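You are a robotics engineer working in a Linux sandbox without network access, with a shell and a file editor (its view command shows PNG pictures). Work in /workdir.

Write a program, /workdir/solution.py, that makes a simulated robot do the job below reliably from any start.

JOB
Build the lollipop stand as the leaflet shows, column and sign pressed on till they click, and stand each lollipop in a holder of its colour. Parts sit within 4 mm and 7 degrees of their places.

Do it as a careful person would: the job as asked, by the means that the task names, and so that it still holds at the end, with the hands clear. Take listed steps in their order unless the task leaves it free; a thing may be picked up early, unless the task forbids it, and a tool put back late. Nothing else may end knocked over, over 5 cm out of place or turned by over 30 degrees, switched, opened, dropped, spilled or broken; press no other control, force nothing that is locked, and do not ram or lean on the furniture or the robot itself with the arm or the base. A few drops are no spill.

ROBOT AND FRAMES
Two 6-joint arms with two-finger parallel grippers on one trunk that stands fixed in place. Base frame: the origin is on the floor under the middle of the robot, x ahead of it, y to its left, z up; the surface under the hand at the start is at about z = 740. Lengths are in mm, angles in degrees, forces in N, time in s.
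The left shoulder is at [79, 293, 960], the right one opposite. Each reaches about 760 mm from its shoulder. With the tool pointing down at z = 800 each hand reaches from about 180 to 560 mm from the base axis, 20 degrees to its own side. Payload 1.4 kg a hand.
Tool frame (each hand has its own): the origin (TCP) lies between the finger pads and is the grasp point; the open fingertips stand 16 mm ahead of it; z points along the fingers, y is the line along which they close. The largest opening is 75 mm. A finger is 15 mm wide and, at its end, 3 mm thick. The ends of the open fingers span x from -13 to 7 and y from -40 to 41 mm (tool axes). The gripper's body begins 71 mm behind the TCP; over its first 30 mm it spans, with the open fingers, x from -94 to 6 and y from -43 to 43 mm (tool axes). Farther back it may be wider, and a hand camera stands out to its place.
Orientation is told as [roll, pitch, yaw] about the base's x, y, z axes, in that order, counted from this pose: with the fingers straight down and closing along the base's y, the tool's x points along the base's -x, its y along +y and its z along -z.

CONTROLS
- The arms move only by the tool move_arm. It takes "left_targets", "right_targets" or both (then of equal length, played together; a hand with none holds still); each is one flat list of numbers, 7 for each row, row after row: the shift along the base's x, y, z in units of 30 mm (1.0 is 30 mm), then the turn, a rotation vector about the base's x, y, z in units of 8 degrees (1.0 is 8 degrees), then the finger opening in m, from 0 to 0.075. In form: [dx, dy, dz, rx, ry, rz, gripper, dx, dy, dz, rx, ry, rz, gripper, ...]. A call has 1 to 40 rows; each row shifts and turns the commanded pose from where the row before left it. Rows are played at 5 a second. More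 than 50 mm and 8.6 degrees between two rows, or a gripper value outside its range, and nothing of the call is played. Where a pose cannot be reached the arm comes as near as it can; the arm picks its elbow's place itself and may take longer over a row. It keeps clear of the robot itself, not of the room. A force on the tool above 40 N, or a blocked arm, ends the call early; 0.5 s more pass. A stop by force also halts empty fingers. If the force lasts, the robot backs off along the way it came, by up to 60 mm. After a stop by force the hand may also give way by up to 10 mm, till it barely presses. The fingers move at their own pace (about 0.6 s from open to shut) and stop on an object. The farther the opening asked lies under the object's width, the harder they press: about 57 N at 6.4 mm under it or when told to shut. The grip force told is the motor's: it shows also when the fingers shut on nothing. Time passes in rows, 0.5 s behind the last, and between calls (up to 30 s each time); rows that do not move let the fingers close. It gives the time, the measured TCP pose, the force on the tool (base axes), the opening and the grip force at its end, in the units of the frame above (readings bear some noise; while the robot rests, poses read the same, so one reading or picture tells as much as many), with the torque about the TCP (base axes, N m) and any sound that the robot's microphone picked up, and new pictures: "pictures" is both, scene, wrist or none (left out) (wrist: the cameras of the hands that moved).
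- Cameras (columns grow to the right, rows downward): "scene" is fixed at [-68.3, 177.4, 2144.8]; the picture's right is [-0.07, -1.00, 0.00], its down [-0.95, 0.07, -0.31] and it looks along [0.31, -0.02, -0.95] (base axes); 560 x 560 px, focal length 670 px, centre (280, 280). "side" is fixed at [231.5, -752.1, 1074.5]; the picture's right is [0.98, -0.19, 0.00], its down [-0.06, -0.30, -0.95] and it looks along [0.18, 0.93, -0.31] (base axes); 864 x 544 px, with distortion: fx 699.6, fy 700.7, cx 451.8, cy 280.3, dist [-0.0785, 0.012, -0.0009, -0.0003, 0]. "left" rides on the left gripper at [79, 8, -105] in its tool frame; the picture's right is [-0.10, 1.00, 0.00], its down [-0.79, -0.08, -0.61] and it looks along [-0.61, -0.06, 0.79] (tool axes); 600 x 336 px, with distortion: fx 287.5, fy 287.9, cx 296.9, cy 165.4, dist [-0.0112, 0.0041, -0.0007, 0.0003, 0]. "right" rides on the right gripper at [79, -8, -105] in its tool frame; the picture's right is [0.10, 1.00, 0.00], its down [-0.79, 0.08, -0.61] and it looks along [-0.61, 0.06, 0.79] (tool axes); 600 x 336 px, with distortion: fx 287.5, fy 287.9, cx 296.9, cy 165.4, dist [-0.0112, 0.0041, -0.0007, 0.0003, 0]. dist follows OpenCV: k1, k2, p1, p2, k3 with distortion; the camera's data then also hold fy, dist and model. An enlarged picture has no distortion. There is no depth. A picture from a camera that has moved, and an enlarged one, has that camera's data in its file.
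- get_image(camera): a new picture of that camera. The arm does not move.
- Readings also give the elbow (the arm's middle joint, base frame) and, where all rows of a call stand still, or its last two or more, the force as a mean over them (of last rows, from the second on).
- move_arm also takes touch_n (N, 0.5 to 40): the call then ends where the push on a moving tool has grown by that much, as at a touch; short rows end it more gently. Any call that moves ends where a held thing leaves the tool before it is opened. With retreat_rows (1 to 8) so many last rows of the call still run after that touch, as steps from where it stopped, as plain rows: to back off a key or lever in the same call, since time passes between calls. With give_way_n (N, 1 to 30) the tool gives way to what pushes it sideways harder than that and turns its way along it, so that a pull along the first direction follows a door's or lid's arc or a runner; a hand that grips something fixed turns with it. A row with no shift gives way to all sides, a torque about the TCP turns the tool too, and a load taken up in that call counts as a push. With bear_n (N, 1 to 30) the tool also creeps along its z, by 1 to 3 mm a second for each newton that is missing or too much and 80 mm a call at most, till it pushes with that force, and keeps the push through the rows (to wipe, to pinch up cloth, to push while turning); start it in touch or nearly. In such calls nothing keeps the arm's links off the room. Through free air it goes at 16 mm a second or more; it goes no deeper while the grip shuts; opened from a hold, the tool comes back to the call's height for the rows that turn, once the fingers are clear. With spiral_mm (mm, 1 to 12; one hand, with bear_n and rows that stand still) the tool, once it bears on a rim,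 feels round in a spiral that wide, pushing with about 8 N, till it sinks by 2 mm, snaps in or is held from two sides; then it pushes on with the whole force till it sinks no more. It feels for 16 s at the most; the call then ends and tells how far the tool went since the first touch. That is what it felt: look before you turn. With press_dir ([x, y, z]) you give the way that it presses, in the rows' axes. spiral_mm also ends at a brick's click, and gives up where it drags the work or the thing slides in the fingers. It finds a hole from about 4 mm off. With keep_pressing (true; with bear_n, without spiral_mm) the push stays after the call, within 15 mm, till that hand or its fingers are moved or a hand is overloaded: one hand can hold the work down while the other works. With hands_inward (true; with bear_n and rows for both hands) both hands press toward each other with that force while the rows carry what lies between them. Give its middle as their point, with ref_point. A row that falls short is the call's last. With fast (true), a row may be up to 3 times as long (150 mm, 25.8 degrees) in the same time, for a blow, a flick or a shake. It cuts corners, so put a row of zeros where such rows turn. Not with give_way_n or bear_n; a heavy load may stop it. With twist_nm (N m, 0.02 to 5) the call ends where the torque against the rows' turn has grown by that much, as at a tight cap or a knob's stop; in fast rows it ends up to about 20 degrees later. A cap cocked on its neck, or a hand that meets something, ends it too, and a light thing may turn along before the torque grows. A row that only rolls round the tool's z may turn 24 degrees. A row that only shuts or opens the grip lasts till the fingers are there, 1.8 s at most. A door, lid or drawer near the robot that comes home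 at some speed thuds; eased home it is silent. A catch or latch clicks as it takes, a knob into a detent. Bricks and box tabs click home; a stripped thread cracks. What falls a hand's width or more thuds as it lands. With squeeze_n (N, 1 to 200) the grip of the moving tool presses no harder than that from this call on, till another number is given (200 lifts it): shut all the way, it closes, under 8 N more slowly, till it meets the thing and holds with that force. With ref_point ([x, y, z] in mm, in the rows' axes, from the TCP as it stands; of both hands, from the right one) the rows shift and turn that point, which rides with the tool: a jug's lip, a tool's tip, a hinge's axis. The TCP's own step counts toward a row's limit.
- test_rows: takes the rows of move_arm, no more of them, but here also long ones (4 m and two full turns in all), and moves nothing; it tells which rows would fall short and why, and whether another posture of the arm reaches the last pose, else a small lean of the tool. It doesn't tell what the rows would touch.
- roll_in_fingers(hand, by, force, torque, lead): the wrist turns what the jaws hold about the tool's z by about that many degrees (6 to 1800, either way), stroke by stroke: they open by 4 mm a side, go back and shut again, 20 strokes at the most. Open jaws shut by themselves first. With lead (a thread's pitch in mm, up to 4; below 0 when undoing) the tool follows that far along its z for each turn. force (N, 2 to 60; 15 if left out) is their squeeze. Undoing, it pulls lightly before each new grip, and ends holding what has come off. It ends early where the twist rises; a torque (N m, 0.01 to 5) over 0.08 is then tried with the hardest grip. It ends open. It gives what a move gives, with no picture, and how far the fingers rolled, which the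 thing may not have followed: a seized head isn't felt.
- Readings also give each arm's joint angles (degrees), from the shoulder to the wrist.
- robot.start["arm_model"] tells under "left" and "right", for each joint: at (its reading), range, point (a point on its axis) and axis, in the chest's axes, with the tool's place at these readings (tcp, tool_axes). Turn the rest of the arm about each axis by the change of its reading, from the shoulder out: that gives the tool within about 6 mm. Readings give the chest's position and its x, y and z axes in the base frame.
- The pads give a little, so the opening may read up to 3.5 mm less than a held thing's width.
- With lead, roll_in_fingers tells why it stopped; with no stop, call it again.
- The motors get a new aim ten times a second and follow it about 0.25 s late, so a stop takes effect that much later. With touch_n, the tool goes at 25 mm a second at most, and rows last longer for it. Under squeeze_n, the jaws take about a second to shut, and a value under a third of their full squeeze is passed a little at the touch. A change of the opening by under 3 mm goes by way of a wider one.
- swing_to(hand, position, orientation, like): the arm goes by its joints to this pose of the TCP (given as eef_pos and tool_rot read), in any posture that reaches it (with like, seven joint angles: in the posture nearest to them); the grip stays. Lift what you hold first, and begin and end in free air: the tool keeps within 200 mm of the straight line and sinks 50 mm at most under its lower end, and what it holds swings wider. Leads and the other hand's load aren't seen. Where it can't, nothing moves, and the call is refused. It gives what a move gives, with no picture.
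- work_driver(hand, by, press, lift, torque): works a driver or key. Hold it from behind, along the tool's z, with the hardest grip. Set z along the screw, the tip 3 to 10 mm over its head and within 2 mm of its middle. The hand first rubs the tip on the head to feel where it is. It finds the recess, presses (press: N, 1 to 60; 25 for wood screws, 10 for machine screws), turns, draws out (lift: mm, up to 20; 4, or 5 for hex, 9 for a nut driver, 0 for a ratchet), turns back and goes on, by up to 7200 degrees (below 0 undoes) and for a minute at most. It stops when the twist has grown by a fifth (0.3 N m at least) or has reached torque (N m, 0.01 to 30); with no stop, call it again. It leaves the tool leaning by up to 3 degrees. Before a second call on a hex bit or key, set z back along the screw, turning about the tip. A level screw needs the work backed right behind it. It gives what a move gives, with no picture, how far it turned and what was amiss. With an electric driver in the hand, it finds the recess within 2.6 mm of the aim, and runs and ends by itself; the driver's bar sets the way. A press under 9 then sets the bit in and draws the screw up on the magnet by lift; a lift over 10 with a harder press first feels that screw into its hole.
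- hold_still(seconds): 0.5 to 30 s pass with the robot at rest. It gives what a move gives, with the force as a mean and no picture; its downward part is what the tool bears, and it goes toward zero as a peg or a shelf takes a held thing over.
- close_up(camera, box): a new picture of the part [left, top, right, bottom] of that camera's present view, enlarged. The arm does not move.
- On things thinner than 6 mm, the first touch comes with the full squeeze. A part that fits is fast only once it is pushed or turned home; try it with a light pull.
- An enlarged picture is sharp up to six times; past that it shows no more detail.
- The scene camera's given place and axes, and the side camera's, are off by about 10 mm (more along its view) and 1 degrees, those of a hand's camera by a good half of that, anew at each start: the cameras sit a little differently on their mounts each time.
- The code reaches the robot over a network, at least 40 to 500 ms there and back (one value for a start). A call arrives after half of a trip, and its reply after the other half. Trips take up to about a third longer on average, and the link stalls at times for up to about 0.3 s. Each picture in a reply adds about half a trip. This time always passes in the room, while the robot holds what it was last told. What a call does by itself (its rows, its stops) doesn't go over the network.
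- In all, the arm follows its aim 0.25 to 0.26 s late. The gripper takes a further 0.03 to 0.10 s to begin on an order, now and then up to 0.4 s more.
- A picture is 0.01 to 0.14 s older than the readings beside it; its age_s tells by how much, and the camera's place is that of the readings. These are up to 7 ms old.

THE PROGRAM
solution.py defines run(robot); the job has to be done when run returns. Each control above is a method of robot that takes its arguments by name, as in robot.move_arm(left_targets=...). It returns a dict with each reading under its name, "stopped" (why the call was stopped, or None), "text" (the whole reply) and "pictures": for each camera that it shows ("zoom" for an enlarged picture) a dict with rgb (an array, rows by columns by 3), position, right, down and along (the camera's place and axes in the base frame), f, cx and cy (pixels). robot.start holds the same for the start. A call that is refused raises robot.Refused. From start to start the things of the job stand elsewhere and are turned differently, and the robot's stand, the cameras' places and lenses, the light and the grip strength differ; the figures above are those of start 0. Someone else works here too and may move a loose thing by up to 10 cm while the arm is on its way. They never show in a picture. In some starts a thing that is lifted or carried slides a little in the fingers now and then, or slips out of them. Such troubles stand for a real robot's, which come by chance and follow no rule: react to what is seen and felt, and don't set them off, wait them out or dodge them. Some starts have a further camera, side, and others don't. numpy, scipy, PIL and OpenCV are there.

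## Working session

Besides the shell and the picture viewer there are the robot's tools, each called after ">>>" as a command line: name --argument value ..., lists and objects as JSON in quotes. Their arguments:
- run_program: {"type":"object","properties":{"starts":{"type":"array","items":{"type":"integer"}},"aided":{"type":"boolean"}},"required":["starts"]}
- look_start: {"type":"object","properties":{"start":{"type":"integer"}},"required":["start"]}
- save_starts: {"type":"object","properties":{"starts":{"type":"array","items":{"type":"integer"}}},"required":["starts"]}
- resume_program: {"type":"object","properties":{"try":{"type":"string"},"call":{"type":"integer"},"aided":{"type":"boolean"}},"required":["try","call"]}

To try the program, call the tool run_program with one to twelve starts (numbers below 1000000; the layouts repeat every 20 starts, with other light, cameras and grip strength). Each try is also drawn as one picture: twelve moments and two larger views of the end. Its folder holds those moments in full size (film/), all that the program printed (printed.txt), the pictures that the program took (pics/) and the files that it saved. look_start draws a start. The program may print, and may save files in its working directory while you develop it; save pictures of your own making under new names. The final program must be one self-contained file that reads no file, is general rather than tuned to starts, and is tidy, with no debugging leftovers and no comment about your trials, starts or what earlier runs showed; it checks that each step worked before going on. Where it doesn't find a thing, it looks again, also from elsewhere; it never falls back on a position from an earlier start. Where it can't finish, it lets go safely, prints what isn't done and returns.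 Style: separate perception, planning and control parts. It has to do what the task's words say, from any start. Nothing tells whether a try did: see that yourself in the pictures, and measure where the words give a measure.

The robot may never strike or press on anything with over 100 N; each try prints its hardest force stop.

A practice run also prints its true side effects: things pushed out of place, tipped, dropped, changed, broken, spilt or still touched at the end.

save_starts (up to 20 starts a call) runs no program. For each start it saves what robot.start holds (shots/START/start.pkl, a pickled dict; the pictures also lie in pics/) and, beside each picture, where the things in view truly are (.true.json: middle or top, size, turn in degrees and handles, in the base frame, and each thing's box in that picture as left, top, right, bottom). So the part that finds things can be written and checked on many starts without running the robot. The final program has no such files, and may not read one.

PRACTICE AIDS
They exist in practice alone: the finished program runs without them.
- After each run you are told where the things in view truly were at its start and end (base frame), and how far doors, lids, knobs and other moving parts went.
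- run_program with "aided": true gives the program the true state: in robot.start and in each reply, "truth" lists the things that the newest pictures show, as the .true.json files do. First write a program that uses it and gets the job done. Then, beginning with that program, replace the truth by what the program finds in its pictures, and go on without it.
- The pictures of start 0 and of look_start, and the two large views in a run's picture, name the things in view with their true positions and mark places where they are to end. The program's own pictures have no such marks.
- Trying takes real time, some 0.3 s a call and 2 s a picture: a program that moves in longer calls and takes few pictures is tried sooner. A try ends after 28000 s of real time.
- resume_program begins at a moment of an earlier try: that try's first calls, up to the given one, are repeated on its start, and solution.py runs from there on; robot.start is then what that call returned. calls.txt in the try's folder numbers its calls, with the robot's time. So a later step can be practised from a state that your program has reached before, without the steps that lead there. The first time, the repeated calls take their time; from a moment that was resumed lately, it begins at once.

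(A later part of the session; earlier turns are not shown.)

>>> run_program --starts '[1200,2301,3402,4503,5604,6705,7806,8907,10008,11109,12210,13311]'

```text
start 1200: the program ran to its end; ended at 1340 s after 622 calls; force stops 0; side effects: none; picture: runs/021_start1200/film.png
truly, at the start (base frame, mm): large stand tier middle [467.0, 355.0, 752.0], turned -90.0 degrees; small stand tier middle [464.0, -91.0, 752.0], turned 174.0 degrees; cherry lollipop middle [341.0, -138.0, 748.0], turned -92.0 degrees; apple lollipop middle [267.0, 190.0, 748.0], turned -76.0 degrees; cherry lollipop middle [316.0, 525.0, 748.0], turned -82.0 degrees; apple lollipop middle [269.0, 605.0, 748.0], turned -78.0 degrees; cherry lollipop middle [272.0, 70.0, 748.0], turned -118.0 degrees; apple lollipop middle [274.0, 471.0, 748.0], turned -91.0 degrees; cherry lollipop middle [312.0, -197.0, 748.0], turned -91.0 degrees; apple lollipop middle [350.0, -271.0, 748.0], turned -74.0 degrees; grape lollipop middle [304.0, -73.0, 748.0], turned -87.0 degrees; grape lollipop middle [291.0, 338.0, 748.0], turned -56.0 degrees; grape lollipop middle [335.0, -20.0, 748.0], turned -87.0 degrees; grape lollipop middle [263.0, 417.0, 748.0], turned -81.0 degrees; stand column middle [429.0, 481.0, 806.0], turned 46.0 degrees; stand sign middle [588.0, -174.0, 802.0], turned 106.0 degrees
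truly, at the end (base frame, mm): large stand tier middle [435.0, 170.0, 768.0], turned -90.0 degrees; small stand tier middle [435.0, 170.0, 882.0], turned -179.0 degrees; cherry lollipop middle [434.0, 94.0, 808.0], turned -12.0 degrees; apple lollipop middle [386.0, 222.0, 808.0], turned -82.0 degrees; cherry lollipop middle [509.0, 166.0, 808.0], turned -110.0 degrees; apple lollipop middle [484.0, 221.0, 808.0], turned -71.0 degrees; cherry lollipop middle [432.0, 243.0, 808.0], turned -82.0 degrees; apple lollipop middle [489.0, 118.0, 808.0], turned -111.0 degrees; cherry lollipop middle [362.0, 173.0, 808.0], turned -22.0 degrees; apple lollipop middle [381.0, 118.0, 808.0], turned -41.0 degrees; grape lollipop middle [406.0, 144.0, 922.0], turned -112.0 degrees; grape lollipop middle [462.0, 201.0, 922.0], turned -93.0 degrees; grape lollipop middle [404.0, 196.0, 922.0], turned -91.0 degrees; grape lollipop middle [464.0, 144.0, 922.0], turned -101.0 degrees; stand column middle [435.0, 170.0, 846.0], turned 0.0 degrees; stand sign middle [435.0, 170.0, 956.0], turned -179.0 degrees
The stand is built, and each lollipop stands in a holder of its colour.

start 2301: the program ran to its end; ended at 1315 s after 626 calls; force stops 0; side effects: none; picture: runs/021_start2301/film.png
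truly, at the start (base frame, mm): large stand tier middle [525.0, 375.0, 752.0], turned 28.0 degrees; small stand tier middle [594.0, 146.0, 752.0], turned 9.0 degrees; cherry lollipop middle [319.0, -173.0, 748.0], turned -94.0 degrees; apple lollipop middle [264.0, 147.0, 748.0], turned -131.0 degrees; cherry lollipop middle [337.0, 474.0, 748.0], turned -81.0 degrees; apple lollipop middle [303.0, 548.0, 748.0], turned -123.0 degrees; cherry lollipop middle [257.0, 27.0, 748.0], turned -95.0 degrees; apple lollipop middle [291.0, 420.0, 748.0], turned -87.0 degrees; cherry lollipop middle [289.0, -255.0, 748.0], turned -88.0 degrees; apple lollipop middle [307.0, -353.0, 748.0], turned -58.0 degrees; grape lollipop middle [273.0, -111.0, 748.0], turned -86.0 degrees; grape lollipop middle [270.0, 238.0, 748.0], turned -103.0 degrees; grape lollipop middle [388.0, -39.0, 748.0], turned -104.0 degrees; grape lollipop middle [342.0, 351.0, 748.0], turned -104.0 degrees; stand column middle [432.0, 533.0, 806.0], turned 159.0 degrees; stand sign middle [429.0, -324.0, 802.0], turned -76.0 degrees
truly, at the end (base frame, mm): large stand tier middle [435.0, 120.0, 768.0], turned -1.0 degrees; small stand tier middle [435.0, 121.0, 882.0], turned 89.0 degrees; cherry lollipop middle [362.0, 124.0, 808.0], turned -31.0 degrees; apple lollipop middle [383.0, 173.0, 808.0], turned -27.0 degrees; cherry lollipop middle [439.0, 193.0, 808.0], turned -102.0 degrees; apple lollipop middle [487.0, 71.0, 808.0], turned -151.0 degrees; cherry lollipop middle [509.0, 122.0, 808.0], turned -42.0 degrees; apple lollipop middle [490.0, 172.0, 808.0], turned -71.0 degrees; cherry lollipop middle [431.0, 49.0, 808.0], turned -72.0 degrees; apple lollipop middle [384.0, 72.0, 808.0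], turned -41.0 degrees; grape lollipop middle [404.0, 150.0, 922.0], turned -93.0 degrees; grape lollipop middle [461.0, 149.0, 922.0], turned -103.0 degrees; grape lollipop middle [404.0, 95.0, 922.0], turned -108.0 degrees; grape lollipop middle [464.0, 95.0, 922.0], turned -112.0 degrees; stand column middle [435.0, 120.0, 846.0], turned 89.0 degrees; stand sign middle [435.0, 120.0, 956.0], turned -1.0 degrees
The stand is built, and each lollipop stands in a holder of its colour.

start 3402: the program ran to its end; ended at 1429 s after 631 calls; force stops 0; side effects: none; picture: runs/021_start3402/film.png
truly, at the start (base frame, mm): large stand tier middle [517.0, 324.0, 752.0], turned -89.0 degrees; small stand tier middle [682.0, -147.0, 752.0], turned 74.0 degrees; cherry lollipop middle [401.0, -192.0, 748.0], turned -89.0 degrees; apple lollipop middle [337.0, 178.0, 748.0], turned -122.0 degrees; cherry lollipop middle [345.0, 489.0, 748.0], turned -87.0 degrees; apple lollipop middle [474.0, 445.0, 748.0], turned -82.0 degrees; cherry lollipop middle [484.0, -91.0, 748.0], turned -111.0 degrees; apple lollipop middle [355.0, 419.0, 748.0], turned -91.0 degrees; cherry lollipop middle [303.0, -247.0, 748.0], turned -88.0 degrees; apple lollipop middle [478.0, -316.0, 748.0], turned -95.0 degrees; grape lollipop middle [370.0, -123.0, 748.0], turned -119.0 degrees; grape lollipop middle [315.0, 283.0, 748.0], turned -49.0 degrees; grape lollipop middle [365.0, -32.0, 748.0], turned -125.0 degrees; grape lollipop middle [366.0, 363.0, 748.0], turned -81.0 degrees; stand column middle [526.0, 528.0, 806.0], turned 146.0 degrees; stand sign middle [544.0, -195.0, 802.0], turned 112.0 degrees
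truly, at the end (base frame, mm): large stand tier middle [485.0, 120.0, 768.0], turned -90.0 degrees; small stand tier middle [485.0, 120.0, 882.0], turned 178.0 degrees; cherry lollipop middle [414.0, 123.0, 808.0], turned -22.0 degrees; apple lollipop middle [538.0, 169.0, 808.0], turned -71.0 degrees; cherry lollipop middle [556.0, 122.0, 808.0], turned -111.0 degrees; apple lollipop middle [539.0, 66.0, 808.0], turned -150.0 degrees; cherry lollipop middle [483.0, 195.0, 808.0], turned -81.0 degrees; apple lollipop middle [434.0, 169.0, 808.0], turned -131.0 degrees; cherry lollipop middle [485.0, 45.0, 808.0], turned -51.0 degrees; apple lollipop middle [434.0, 70.0, 808.0], turned -51.0 degrees; grape lollipop middle [460.0, 151.0, 922.0], turned -78.0 degrees; grape lollipop middle [514.0, 147.0, 922.0], turned -92.0 degrees; grape lollipop middle [453.0, 92.0, 922.0], turned -113.0 degrees; grape lollipop middle [515.0, 90.0, 922.0], turned -103.0 degrees; stand column middle [485.0, 120.0, 846.0], turned 90.0 degrees; stand sign middle [485.0, 120.0, 956.0], turned -180.0 degrees
The stand is built, and each lollipop stands in a holder of its colour.

start 4503: the program ran to its end; ended at 1374 s after 673 calls; force stops 0; side effects: none; picture: runs/021_start4503/film.png
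truly, at the start (base frame, mm): large stand tier middle [553.0, 335.0, 752.0], turned 178.0 degrees; small stand tier middle [577.0, -103.0, 752.0], turned -142.0 degrees; cherry lollipop middle [379.0, -188.0, 748.0], turned -98.0 degrees; apple lollipop middle [341.0, 147.0, 748.0], turned -82.0 degrees; cherry lollipop middle [393.0, 475.0, 748.0], turned -92.0 degrees; apple lollipop middle [408.0, 583.0, 748.0], turned -125.0 degrees; cherry lollipop middle [311.0, 38.0, 748.0], turned -67.0 degrees; apple lollipop middle [364.0, 422.0, 748.0], turned -98.0 degrees; cherry lollipop middle [347.0, -256.0, 748.0], turned -94.0 degrees; apple lollipop middle [407.0, -353.0, 748.0], turned -84.0 degrees; grape lollipop middle [404.0, -112.0, 748.0], turned -89.0 degrees; grape lollipop middle [328.0, 301.0, 748.0], turned -80.0 degrees; grape lollipop middle [420.0, -29.0, 748.0], turned -81.0 degrees; grape lollipop middle [374.0, 373.0, 748.0], turned -89.0 degrees; stand column middle [560.0, 488.0, 806.0], turned 78.0 degrees; stand sign middle [594.0, -329.0, 802.0], turned -152.0 degrees
truly, at the end (base frame, mm): large stand tier middle [485.0, 120.0, 768.0], turned -180.0 degrees; small stand tier middle [485.0, 120.0, 882.0], turned -92.0 degrees; cherry lollipop middle [488.0, 48.0, 808.0], turned -52.0 degrees; apple lollipop middle [435.0, 174.0, 808.0], turned -131.0 degrees; cherry lollipop middle [483.0, 195.0, 808.0], turned -102.0 degrees; apple lollipop middle [534.0, 174.0, 808.0], turned -72.0 degrees; cherry lollipop middle [561.0, 119.0, 808.0], turned -113.0 degrees; apple lollipop middle [538.0, 71.0, 808.0], turned -112.0 degrees; cherry lollipop middle [414.0, 122.0, 808.0], turned -31.0 degrees; apple lollipop middle [436.0, 70.0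, 808.0], turned -50.0 degrees; grape lollipop middle [512.0, 150.0, 922.0], turned -114.0 degrees; grape lollipop middle [459.0, 92.0, 922.0], turned -133.0 degrees; grape lollipop middle [515.0, 89.0, 922.0], turned -124.0 degrees; grape lollipop middle [460.0, 152.0, 922.0], turned -88.0 degrees; stand column middle [485.0, 120.0, 846.0], turned 90.0 degrees; stand sign middle [485.0, 120.0, 956.0], turned -91.0 degrees
The stand is built, and each lollipop stands in a holder of its colour.

start 5604: the program ran to its end; ended at 1332 s after 616 calls; force stops 0; side effects: none; picture: runs/021_start5604/film.png
truly, at the start (base frame, mm): large stand tier middle [424.0, 280.0, 752.0], turned -101.0 degrees; small stand tier middle [429.0, -172.0, 752.0], turned 60.0 degrees; cherry lollipop middle [229.0, -231.0, 748.0], turned -88.0 degrees; apple lollipop middle [214.0, 152.0, 748.0], turned -122.0 degrees; cherry lollipop middle [239.0, 423.0, 748.0], turned -98.0 degrees; apple lollipop middle [387.0, 440.0, 748.0], turned -96.0 degrees; cherry lollipop middle [217.0, -32.0, 748.0], turned -59.0 degrees; apple lollipop middle [215.0, 367.0, 748.0], turned -97.0 degrees; cherry lollipop middle [308.0, -285.0, 748.0], turned -99.0 degrees; apple lollipop middle [252.0, -401.0, 748.0], turned -100.0 degrees; grape lollipop middle [217.0, -182.0, 748.0], turned -84.0 degrees; grape lollipop middle [244.0, 253.0, 748.0], turned -73.0 degrees; grape lollipop middle [378.0, -45.0, 748.0], turned -95.0 degrees; grape lollipop middle [240.0, 313.0, 748.0], turned -90.0 degrees; stand column middle [510.0, 473.0, 806.0], turned -110.0 degrees; stand sign middle [432.0, -323.0, 802.0], turned -147.0 degrees
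truly, at the end (base frame, mm): large stand tier middle [385.0, 70.0, 768.0], turned -90.0 degrees; small stand tier middle [385.0, 70.0, 882.0], turned 91.0 degrees; cherry lollipop middle [387.0, -3.0, 808.0], turned -61.0 degrees; apple lollipop middle [333.0, 17.0, 808.0], turned -122.0 degrees; cherry lollipop middle [460.0, 68.0, 808.0], turned -112.0 degrees; apple lollipop middle [332.0, 120.0, 808.0], turned 178.0 degrees; cherry lollipop middle [381.0, 143.0, 808.0], turned -91.0 degrees; apple lollipop middle [439.0, 120.0, 808.0], turned -141.0 degrees; cherry lollipop middle [311.0, 66.0, 808.0], turned -31.0 degrees; apple lollipop middle [434.0, 16.0, 808.0], turned 38.0 degrees; grape lollipop middle [417.0, 44.0, 922.0], turned -49.0 degrees; grape lollipop middle [359.0, 100.0, 922.0], turned -112.0 degrees; grape lollipop middle [354.0, 43.0, 922.0], turned -42.0 degrees; grape lollipop middle [413.0, 95.0, 922.0], turned -111.0 degrees; stand column middle [385.0, 70.0, 846.0], turned -90.0 degrees; stand sign middle [385.0, 70.0, 956.0], turned -90.0 degrees
The stand is built, and each lollipop stands in a holder of its colour.

start 6705: the program ran to its end; ended at 1369 s after 589 calls; force stops 0; side effects: none; picture: runs/021_start6705/film.png
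truly, at the start (base frame, mm): large stand tier middle [536.0, 246.0, 752.0], turned -88.0 degrees; small stand tier middle [518.0, -182.0, 752.0], turned -6.0 degrees; cherry lollipop middle [313.0, -273.0, 748.0], turned -86.0 degrees; apple lollipop middle [356.0, 148.0, 748.0], turned -97.0 degrees; cherry lollipop middle [399.0, 371.0, 748.0], turned -92.0 degrees; apple lollipop middle [367.0, 449.0, 748.0], turned -95.0 degrees; cherry lollipop middle [330.0, 2.0, 748.0], turned -101.0 degrees; apple lollipop middle [349.0, 312.0, 748.0], turned -90.0 degrees; cherry lollipop middle [446.0, -305.0, 748.0], turned -92.0 degrees; apple lollipop middle [346.0, -381.0, 748.0], turned -75.0 degrees; grape lollipop middle [369.0, -208.0, 748.0], turned -94.0 degrees; grape lollipop middle [334.0, 212.0, 748.0], turned -84.0 degrees; grape lollipop middle [356.0, -161.0, 748.0], turned -91.0 degrees; grape lollipop middle [341.0, 265.0, 748.0], turned -91.0 degrees; stand column middle [541.0, 405.0, 806.0], turned -30.0 degrees; stand sign middle [523.0, -452.0, 802.0], turned 114.0 degrees
truly, at the end (base frame, mm): large stand tier middle [485.0, 20.0, 768.0], turned -91.0 degrees; small stand tier middle [485.0, 20.0, 882.0], turned -1.0 degrees; cherry lollipop middle [413.0, 25.0, 808.0], turned -31.0 degrees; apple lollipop middle [434.0, 70.0, 808.0], turned -132.0 degrees; cherry lollipop middle [487.0, 92.0, 808.0], turned -112.0 degrees; apple lollipop middle [432.0, -32.0, 808.0], turned -122.0 degrees; cherry lollipop middle [560.0, 17.0, 808.0], turned -111.0 degrees; apple lollipop middle [538.0, 69.0, 808.0], turned -151.0 degrees; cherry lollipop middle [481.0, -55.0, 808.0], turned -78.0 degrees; apple lollipop middle [538.0, -30.0, 808.0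], turned -40.0 degrees; grape lollipop middle [455.0, -10.0, 922.0], turned -59.0 degrees; grape lollipop middle [517.0, 47.0, 922.0], turned -121.0 degrees; grape lollipop middle [514.0, -11.0, 922.0], turned -60.0 degrees; grape lollipop middle [460.0, 49.0, 922.0], turned -113.0 degrees; stand column middle [485.0, 20.0, 846.0], turned -1.0 degrees; stand sign middle [485.0, 20.0, 956.0], turned 180.0 degrees
The stand is built, and each lollipop stands in a holder of its colour.

start 7806: the program ran to its end; ended at 1425 s after 618 calls; force stops 0; side effects: none; picture: runs/021_start7806/film.png
truly, at the start (base frame, mm): large stand tier middle [455.0, 192.0, 752.0], turned -170.0 degrees; small stand tier middle [484.0, -229.0, 752.0], turned 143.0 degrees; cherry lollipop middle [336.0, -345.0, 748.0], turned -91.0 degrees; apple lollipop middle [278.0, 101.0, 748.0], turned -95.0 degrees; cherry lollipop middle [239.0, 327.0, 748.0], turned -100.0 degrees; apple lollipop middle [383.0, 415.0, 748.0], turned -60.0 degrees; cherry lollipop middle [207.0, -133.0, 748.0], turned -59.0 degrees; apple lollipop middle [249.0, 267.0, 748.0], turned -80.0 degrees; cherry lollipop middle [204.0, -342.0, 748.0], turned -96.0 degrees; apple lollipop middle [376.0, -478.0, 748.0], turned -101.0 degrees; grape lollipop middle [275.0, -272.0, 748.0], turned -99.0 degrees; grape lollipop middle [235.0, 160.0, 748.0], turned -87.0 degrees; grape lollipop middle [252.0, -215.0, 748.0], turned -79.0 degrees; grape lollipop middle [276.0, 210.0, 748.0], turned -87.0 degrees; stand column middle [365.0, 340.0, 806.0], turned -82.0 degrees; stand sign middle [197.0, -550.0, 802.0], turned 114.0 degrees
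truly, at the end (base frame, mm): large stand tier middle [385.0, -30.0, 768.0], turned -90.0 degrees; small stand tier middle [385.0, -30.0, 882.0], turned 90.0 degrees; cherry lollipop middle [387.0, -101.0, 808.0], turned -61.0 degrees; apple lollipop middle [333.0, 21.0, 808.0], turned -81.0 degrees; cherry lollipop middle [387.0, 45.0, 808.0], turned -120.0 degrees; apple lollipop middle [334.0, -85.0, 808.0], turned -121.0 degrees; cherry lollipop middle [311.0, -33.0, 808.0], turned -172.0 degrees; apple lollipop middle [436.0, 25.0, 808.0], turned -142.0 degrees; cherry lollipop middle [461.0, -28.0, 808.0], turned -71.0 degrees; apple lollipop middle [439.0, -80.0, 808.0], turned -101.0 degrees; grape lollipop middle [414.0, -55.0, 922.0], turned -72.0 degrees; grape lollipop middle [356.0, -3.0, 922.0], turned -122.0 degrees; grape lollipop middle [357.0, -54.0, 922.0], turned -71.0 degrees; grape lollipop middle [416.0, -1.0, 922.0], turned -122.0 degrees; stand column middle [385.0, -30.0, 846.0], turned -90.0 degrees; stand sign middle [385.0, -30.0, 956.0], turned 180.0 degrees
The stand is built, and each lollipop stands in a holder of its colour.

start 8907: the program ran to its end; ended at 1320 s after 685 calls; force stops 0; side effects: none; picture: runs/021_start8907/film.png
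truly, at the start (base frame, mm): large stand tier middle [607.0, 304.0, 752.0], turned -112.0 degrees; small stand tier middle [582.0, -157.0, 752.0], turned 68.0 degrees; cherry lollipop middle [375.0, -230.0, 748.0], turned -85.0 degrees; apple lollipop middle [393.0, 90.0, 748.0], turned -85.0 degrees; cherry lollipop middle [390.0, 437.0, 748.0], turned -94.0 degrees; apple lollipop middle [365.0, 499.0, 748.0], turned -78.0 degrees; cherry lollipop middle [376.0, -43.0, 748.0], turned -92.0 degrees; apple lollipop middle [359.0, 378.0, 748.0], turned -94.0 degrees; cherry lollipop middle [428.0, -296.0, 748.0], turned -76.0 degrees; apple lollipop middle [487.0, -401.0, 748.0], turned -114.0 degrees; grape lollipop middle [417.0, -160.0, 748.0], turned -80.0 degrees; grape lollipop middle [428.0, 206.0, 748.0], turned -108.0 degrees; grape lollipop middle [431.0, -105.0, 748.0], turned -95.0 degrees; grape lollipop middle [389.0, 308.0, 748.0], turned -59.0 degrees; stand column middle [583.0, 511.0, 806.0], turned -6.0 degrees; stand sign middle [583.0, -385.0, 802.0], turned -113.0 degrees
truly, at the end (base frame, mm): large stand tier middle [535.0, 70.0, 768.0], turned -91.0 degrees; small stand tier middle [535.0, 70.0, 882.0], turned -1.0 degrees; cherry lollipop middle [534.0, 0.0, 808.0], turned -59.0 degrees; apple lollipop middle [586.0, 21.0, 808.0], turned -49.0 degrees; cherry lollipop middle [605.0, 71.0, 808.0], turned -158.0 degrees; apple lollipop middle [483.0, 16.0, 808.0], turned -118.0 degrees; cherry lollipop middle [536.0, 140.0, 808.0], turned -100.0 degrees; apple lollipop middle [589.0, 119.0, 808.0], turned -139.0 degrees; cherry lollipop middle [463.0, 74.0, 808.0], turned -31.0 degrees; apple lollipop middle [486.0, 120.0, 808.0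], turned -124.0 degrees; grape lollipop middle [564.0, 44.0, 922.0], turned -62.0 degrees; grape lollipop middle [510.0, 98.0, 922.0], turned -99.0 degrees; grape lollipop middle [506.0, 45.0, 922.0], turned -49.0 degrees; grape lollipop middle [567.0, 99.0, 922.0], turned -108.0 degrees; stand column middle [535.0, 70.0, 846.0], turned -1.0 degrees; stand sign middle [535.0, 70.0, 956.0], turned -91.0 degrees
The stand is built, and each lollipop stands in a holder of its colour.

start 10008: the program ran to its end; ended at 1390 s after 630 calls; force stops 0; side effects: none; picture: runs/021_start10008/film.png
truly, at the start (base frame, mm): large stand tier middle [513.0, 572.0, 752.0], turned 80.0 degrees; small stand tier middle [464.0, -47.0, 752.0], turned -52.0 degrees; cherry lollipop middle [424.0, -159.0, 748.0], turned -96.0 degrees; apple lollipop middle [289.0, 274.0, 748.0], turned -80.0 degrees; cherry lollipop middle [292.0, 538.0, 748.0], turned -87.0 degrees; apple lollipop middle [316.0, 604.0, 748.0], turned -92.0 degrees; cherry lollipop middle [284.0, 119.0, 748.0], turned -111.0 degrees; apple lollipop middle [252.0, 473.0, 748.0], turned -85.0 degrees; cherry lollipop middle [273.0, -168.0, 748.0], turned -62.0 degrees; apple lollipop middle [348.0, -282.0, 748.0], turned -64.0 degrees; grape lollipop middle [259.0, -84.0, 748.0], turned -116.0 degrees; grape lollipop middle [409.0, 380.0, 748.0], turned -119.0 degrees; grape lollipop middle [319.0, 14.0, 748.0], turned -81.0 degrees; grape lollipop middle [291.0, 386.0, 748.0], turned -77.0 degrees; stand column middle [277.0, 657.0, 806.0], turned -63.0 degrees; stand sign middle [451.0, -303.0, 802.0], turned -165.0 degrees
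truly, at the end (base frame, mm): large stand tier middle [435.0, 170.0, 768.0], turned 90.0 degrees; small stand tier middle [435.0, 170.0, 882.0], turned 0.0 degrees; cherry lollipop middle [433.0, 96.0, 808.0], turned -70.0 degrees; apple lollipop middle [484.0, 118.0, 808.0], turned -109.0 degrees; cherry lollipop middle [509.0, 167.0, 808.0], turned -109.0 degrees; apple lollipop middle [382.0, 221.0, 808.0], turned 172.0 degrees; cherry lollipop middle [437.0, 246.0, 808.0], turned -89.0 degrees; apple lollipop middle [484.0, 223.0, 808.0], turned -68.0 degrees; cherry lollipop middle [363.0, 174.0, 808.0], turned -30.0 degrees; apple lollipop middle [383.0, 116.0, 808.0], turned -119.0 degrees; grape lollipop middle [406.0, 195.0, 922.0], turned -100.0 degrees; grape lollipop middle [462.0, 201.0, 922.0], turned -99.0 degrees; grape lollipop middle [407.0, 138.0, 922.0], turned -99.0 degrees; grape lollipop middle [464.0, 139.0, 922.0], turned -100.0 degrees; stand column middle [435.0, 170.0, 846.0], turned -90.0 degrees; stand sign middle [435.0, 170.0, 956.0], turned -90.0 degrees
The stand is built, and each lollipop stands in a holder of its colour.

start 11109: the program ran to its end; ended at 1591 s after 664 calls; force stops 0; side effects: none; picture: runs/021_start11109/film.png
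truly, at the start (base frame, mm): large stand tier middle [516.0, 543.0, 752.0], turned 116.0 degrees; small stand tier middle [230.0, 134.0, 752.0], turned -5.0 degrees; cherry lollipop middle [383.0, -82.0, 748.0], turned -76.0 degrees; apple lollipop middle [275.0, 242.0, 748.0], turned -71.0 degrees; cherry lollipop middle [312.0, 477.0, 748.0], turned -79.0 degrees; apple lollipop middle [331.0, 564.0, 748.0], turned -79.0 degrees; cherry lollipop middle [221.0, 10.0, 748.0], turned -103.0 degrees; apple lollipop middle [260.0, 419.0, 748.0], turned -99.0 degrees; cherry lollipop middle [389.0, -211.0, 748.0], turned -57.0 degrees; apple lollipop middle [259.0, -234.0, 748.0], turned -90.0 degrees; grape lollipop middle [269.0, -109.0, 748.0], turned -96.0 degrees; grape lollipop middle [360.0, 319.0, 748.0], turned -67.0 degrees; grape lollipop middle [380.0, 8.0, 748.0], turned -96.0 degrees; grape lollipop middle [224.0, 321.0, 748.0], turned -103.0 degrees; stand column middle [234.0, 626.0, 806.0], turned -150.0 degrees; stand sign middle [529.0, -236.0, 802.0], turned 151.0 degrees
truly, at the end (base frame, mm): large stand tier middle [385.0, 120.0, 768.0], turned 90.0 degrees; small stand tier middle [385.0, 120.0, 882.0], turned 179.0 degrees; cherry lollipop middle [312.0, 123.0, 808.0], turned -20.0 degrees; apple lollipop middle [330.0, 169.0, 808.0], turned -80.0 degrees; cherry lollipop middle [458.0, 116.0, 808.0], turned -112.0 degrees; apple lollipop middle [436.0, 65.0, 808.0], turned -150.0 degrees; cherry lollipop middle [384.0, 190.0, 808.0], turned -90.0 degrees; apple lollipop middle [439.0, 172.0, 808.0], turned -61.0 degrees; cherry lollipop middle [388.0, 46.0, 808.0], turned -9.0 degrees; apple lollipop middle [332.0, 69.0, 808.0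], turned 21.0 degrees; grape lollipop middle [354.0, 95.0, 922.0], turned -30.0 degrees; grape lollipop middle [416.0, 147.0, 922.0], turned -103.0 degrees; grape lollipop middle [415.0, 89.0, 922.0], turned -113.0 degrees; grape lollipop middle [358.0, 149.0, 922.0], turned -101.0 degrees; stand column middle [385.0, 120.0, 846.0], turned 180.0 degrees; stand sign middle [385.0, 120.0, 956.0], turned -179.0 degrees
The stand is built, and each lollipop stands in a holder of its colour.

start 12210: the program ran to its end; ended at 1335 s after 595 calls; force stops 0; side effects: none; picture: runs/021_start12210/film.png
truly, at the start (base frame, mm): large stand tier middle [497.0, 353.0, 752.0], turned -100.0 degrees; small stand tier middle [476.0, -47.0, 752.0], turned -17.0 degrees; cherry lollipop middle [357.0, -183.0, 748.0], turned -84.0 degrees; apple lollipop middle [271.0, 149.0, 748.0], turned -95.0 degrees; cherry lollipop middle [332.0, 488.0, 748.0], turned -87.0 degrees; apple lollipop middle [279.0, 559.0, 748.0], turned -82.0 degrees; cherry lollipop middle [272.0, 7.0, 748.0], turned -78.0 degrees; apple lollipop middle [277.0, 428.0, 748.0], turned -86.0 degrees; cherry lollipop middle [317.0, -251.0, 748.0], turned -97.0 degrees; apple lollipop middle [384.0, -340.0, 748.0], turned -64.0 degrees; grape lollipop middle [322.0, -111.0, 748.0], turned -85.0 degrees; grape lollipop middle [270.0, 252.0, 748.0], turned -82.0 degrees; grape lollipop middle [343.0, -53.0, 748.0], turned -98.0 degrees; grape lollipop middle [306.0, 375.0, 748.0], turned -100.0 degrees; stand column middle [600.0, 520.0, 806.0], turned 101.0 degrees; stand sign middle [525.0, -285.0, 802.0], turned -167.0 degrees
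truly, at the end (base frame, mm): large stand tier middle [435.0, 120.0, 768.0], turned -91.0 degrees; small stand tier middle [435.0, 120.0, 882.0], turned 0.0 degrees; cherry lollipop middle [363.0, 124.0, 808.0], turned -30.0 degrees; apple lollipop middle [489.0, 172.0, 808.0], turned -70.0 degrees; cherry lollipop middle [511.0, 117.0, 808.0], turned -109.0 degrees; apple lollipop middle [386.0, 173.0, 808.0], turned -70.0 degrees; cherry lollipop middle [438.0, 191.0, 808.0], turned -109.0 degrees; apple lollipop middle [486.0, 68.0, 808.0], turned -110.0 degrees; cherry lollipop middle [435.0, 50.0, 808.0], turned -59.0 degrees; apple lollipop middle [381.0, 70.0, 808.0], turned 21.0 degrees; grape lollipop middle [464.0, 89.0, 922.0], turned -90.0 degrees; grape lollipop middle [463.0, 146.0, 922.0], turned -100.0 degrees; grape lollipop middle [406.0, 96.0, 922.0], turned -90.0 degrees; grape lollipop middle [406.0, 146.0, 922.0], turned -109.0 degrees; stand column middle [435.0, 120.0, 846.0], turned 90.0 degrees; stand sign middle [435.0, 120.0, 956.0], turned -91.0 degrees
The stand is built, and each lollipop stands in a holder of its colour.

start 13311: the program ran to its end; ended at 1487 s after 616 calls; force stops 0; side effects: none; picture: runs/021_start13311/film.png
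truly, at the start (base frame, mm): large stand tier middle [501.0, 217.0, 752.0], turned -94.0 degrees; small stand tier middle [478.0, -200.0, 752.0], turned 124.0 degrees; cherry lollipop middle [271.0, -283.0, 748.0], turned -85.0 degrees; apple lollipop middle [287.0, 123.0, 748.0], turned -115.0 degrees; cherry lollipop middle [322.0, 378.0, 748.0], turned -104.0 degrees; apple lollipop middle [306.0, 483.0, 748.0], turned -75.0 degrees; cherry lollipop middle [258.0, -36.0, 748.0], turned -88.0 degrees; apple lollipop middle [336.0, 314.0, 748.0], turned -85.0 degrees; cherry lollipop middle [305.0, -339.0, 748.0], turned -99.0 degrees; apple lollipop middle [325.0, -437.0, 748.0], turned -71.0 degrees; grape lollipop middle [307.0, -102.0, 748.0], turned -95.0 degrees; grape lollipop middle [299.0, 197.0, 748.0], turned -102.0 degrees; grape lollipop middle [255.0, -162.0, 748.0], turned -78.0 degrees; grape lollipop middle [320.0, 255.0, 748.0], turned -84.0 degrees; stand column middle [450.0, 344.0, 806.0], turned -83.0 degrees; stand sign middle [476.0, -410.0, 802.0], turned -133.0 degrees
truly, at the end (base frame, mm): large stand tier middle [435.0, 20.0, 768.0], turned -90.0 degrees; small stand tier middle [435.0, 20.0, 882.0], turned 90.0 degrees; cherry lollipop middle [434.0, -53.0, 808.0], turned -72.0 degrees; apple lollipop middle [488.0, 69.0, 808.0], turned -142.0 degrees; cherry lollipop middle [510.0, 22.0, 808.0], turned -111.0 degrees; apple lollipop middle [383.0, 75.0, 808.0], turned -83.0 degrees; cherry lollipop middle [432.0, 91.0, 808.0], turned -101.0 degrees; apple lollipop middle [381.0, -31.0, 808.0], turned -52.0 degrees; cherry lollipop middle [360.0, 22.0, 808.0], turned -21.0 degrees; apple lollipop middle [485.0, -33.0,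 808.0], turned -42.0 degrees; grape lollipop middle [465.0, -7.0, 922.0], turned -61.0 degrees; grape lollipop middle [464.0, 45.0, 922.0], turned -122.0 degrees; grape lollipop middle [405.0, -5.0, 922.0], turned -59.0 degrees; grape lollipop middle [408.0, 50.0, 922.0], turned -112.0 degrees; stand column middle [435.0, 20.0, 846.0], turned -90.0 degrees; stand sign middle [435.0, 20.0, 956.0], turned -90.0 degrees
The stand is built, and each lollipop stands in a holder of its colour.
```

```bash
cd /workdir; ls runs | grep 021; cmp solution.py dev/sol_021.py && echo same; for d in runs/021_*; do echo "== $d"; cat $d/printed.txt | head -5; grep -ic "thud" $d/calls.txt; done; head -20 runs/021_start1200/calls.txt
```

```text
021_start10008
021_start11109
021_start1200
021_start12210
021_start13311
021_start2301
021_start3402
021_start4503
021_start5604
021_start6705
021_start7806
021_start8907
same
== runs/021_start10008
The stand is built, and each lollipop stands in a holder of its colour.
0
== runs/021_start11109
The stand is built, and each lollipop stands in a holder of its colour.
0
== runs/021_start1200
The stand is built, and each lollipop stands in a holder of its colour.
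0
== runs/021_start12210
The stand is built, and each lollipop stands in a holder of its colour.
0
== runs/021_start13311
The stand is built, and each lollipop stands in a holder of its colour.
0
== runs/021_start2301
The stand is built, and each lollipop stands in a holder of its colour.
0
== runs/021_start3402
The stand is built, and each lollipop stands in a holder of its colour.
0
== runs/021_start4503
The stand is built, and each lollipop stands in a holder of its colour.
0
== runs/021_start5604
The stand is built, and each lollipop stands in a holder of its colour.
0
== runs/021_start6705
The stand is built, and each lollipop stands in a holder of its colour.
0
== runs/021_start7806
The stand is built, and each lollipop stands in a holder of its colour.
0
== runs/021_start8907
The stand is built, and each lollipop stands in a holder of its colour.
0
1 4.1 s move_arm
2 5.0 s swing_to
3 9.6 s move_arm
4 10.5 s swing_to
5 10.7 s get_image
6 11.1 s close_up
7 11.4 s close_up
8 11.7 s close_up
9 12.0 s close_up
10 24.2 s move_arm
11 24.5 s close_up
12 32.9 s move_arm
13 33.1 s close_up
14 39.8 s move_arm
15 40.0 s close_up
16 43.7 s move_arm
17 43.9 s close_up
18 53.6 s move_arm
19 53.8 s close_up
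20 62.1 s move_arm
```

```bash
cd /workdir; ls runs/021_start1200 runs/021_start1200/film; for d in runs/021_*; do echo "$d $(wc -l < $d/calls.txt) calls; $(tail -1 $d/calls.txt)"; done; cat runs/021_*/calls.txt | sed 's/^[0-9]* [0-9.]* s //' | sort | uniq -c | sort -rn | head -20
```

```text
runs/021_start1200:
calls.txt
film
film.png
pics
printed.txt
solution.py

runs/021_start1200/film:
00_0s.png
01_62s.png
02_120s.png
03_193s.png
04_305s.png
05_439s.png
06_672s.png
07_753s.png
08_907s.png
09_1049s.png
10_1196s.png
11_1340s.png
runs/021_start10008 630 calls; 630 1389.6 s close_up
runs/021_start11109 664 calls; 664 1590.6 s close_up
runs/021_start1200 622 calls; 622 1340.0 s close_up
runs/021_start12210 595 calls; 595 1334.8 s close_up
runs/021_start13311 616 calls; 616 1486.7 s close_up
runs/021_start2301 626 calls; 626 1315.3 s close_up
runs/021_start3402 631 calls; 631 1428.5 s close_up
runs/021_start4503 673 calls; 673 1373.7 s close_up
runs/021_start5604 616 calls; 616 1332.2 s close_up
runs/021_start6705 589 calls; 589 1369.1 s close_up
runs/021_start7806 618 calls; 618 1424.5 s close_up
runs/021_start8907 685 calls; 685 1320.1 s close_up
   5238 move_arm
   1641 close_up
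    421 swing_to
    265 get_image
```

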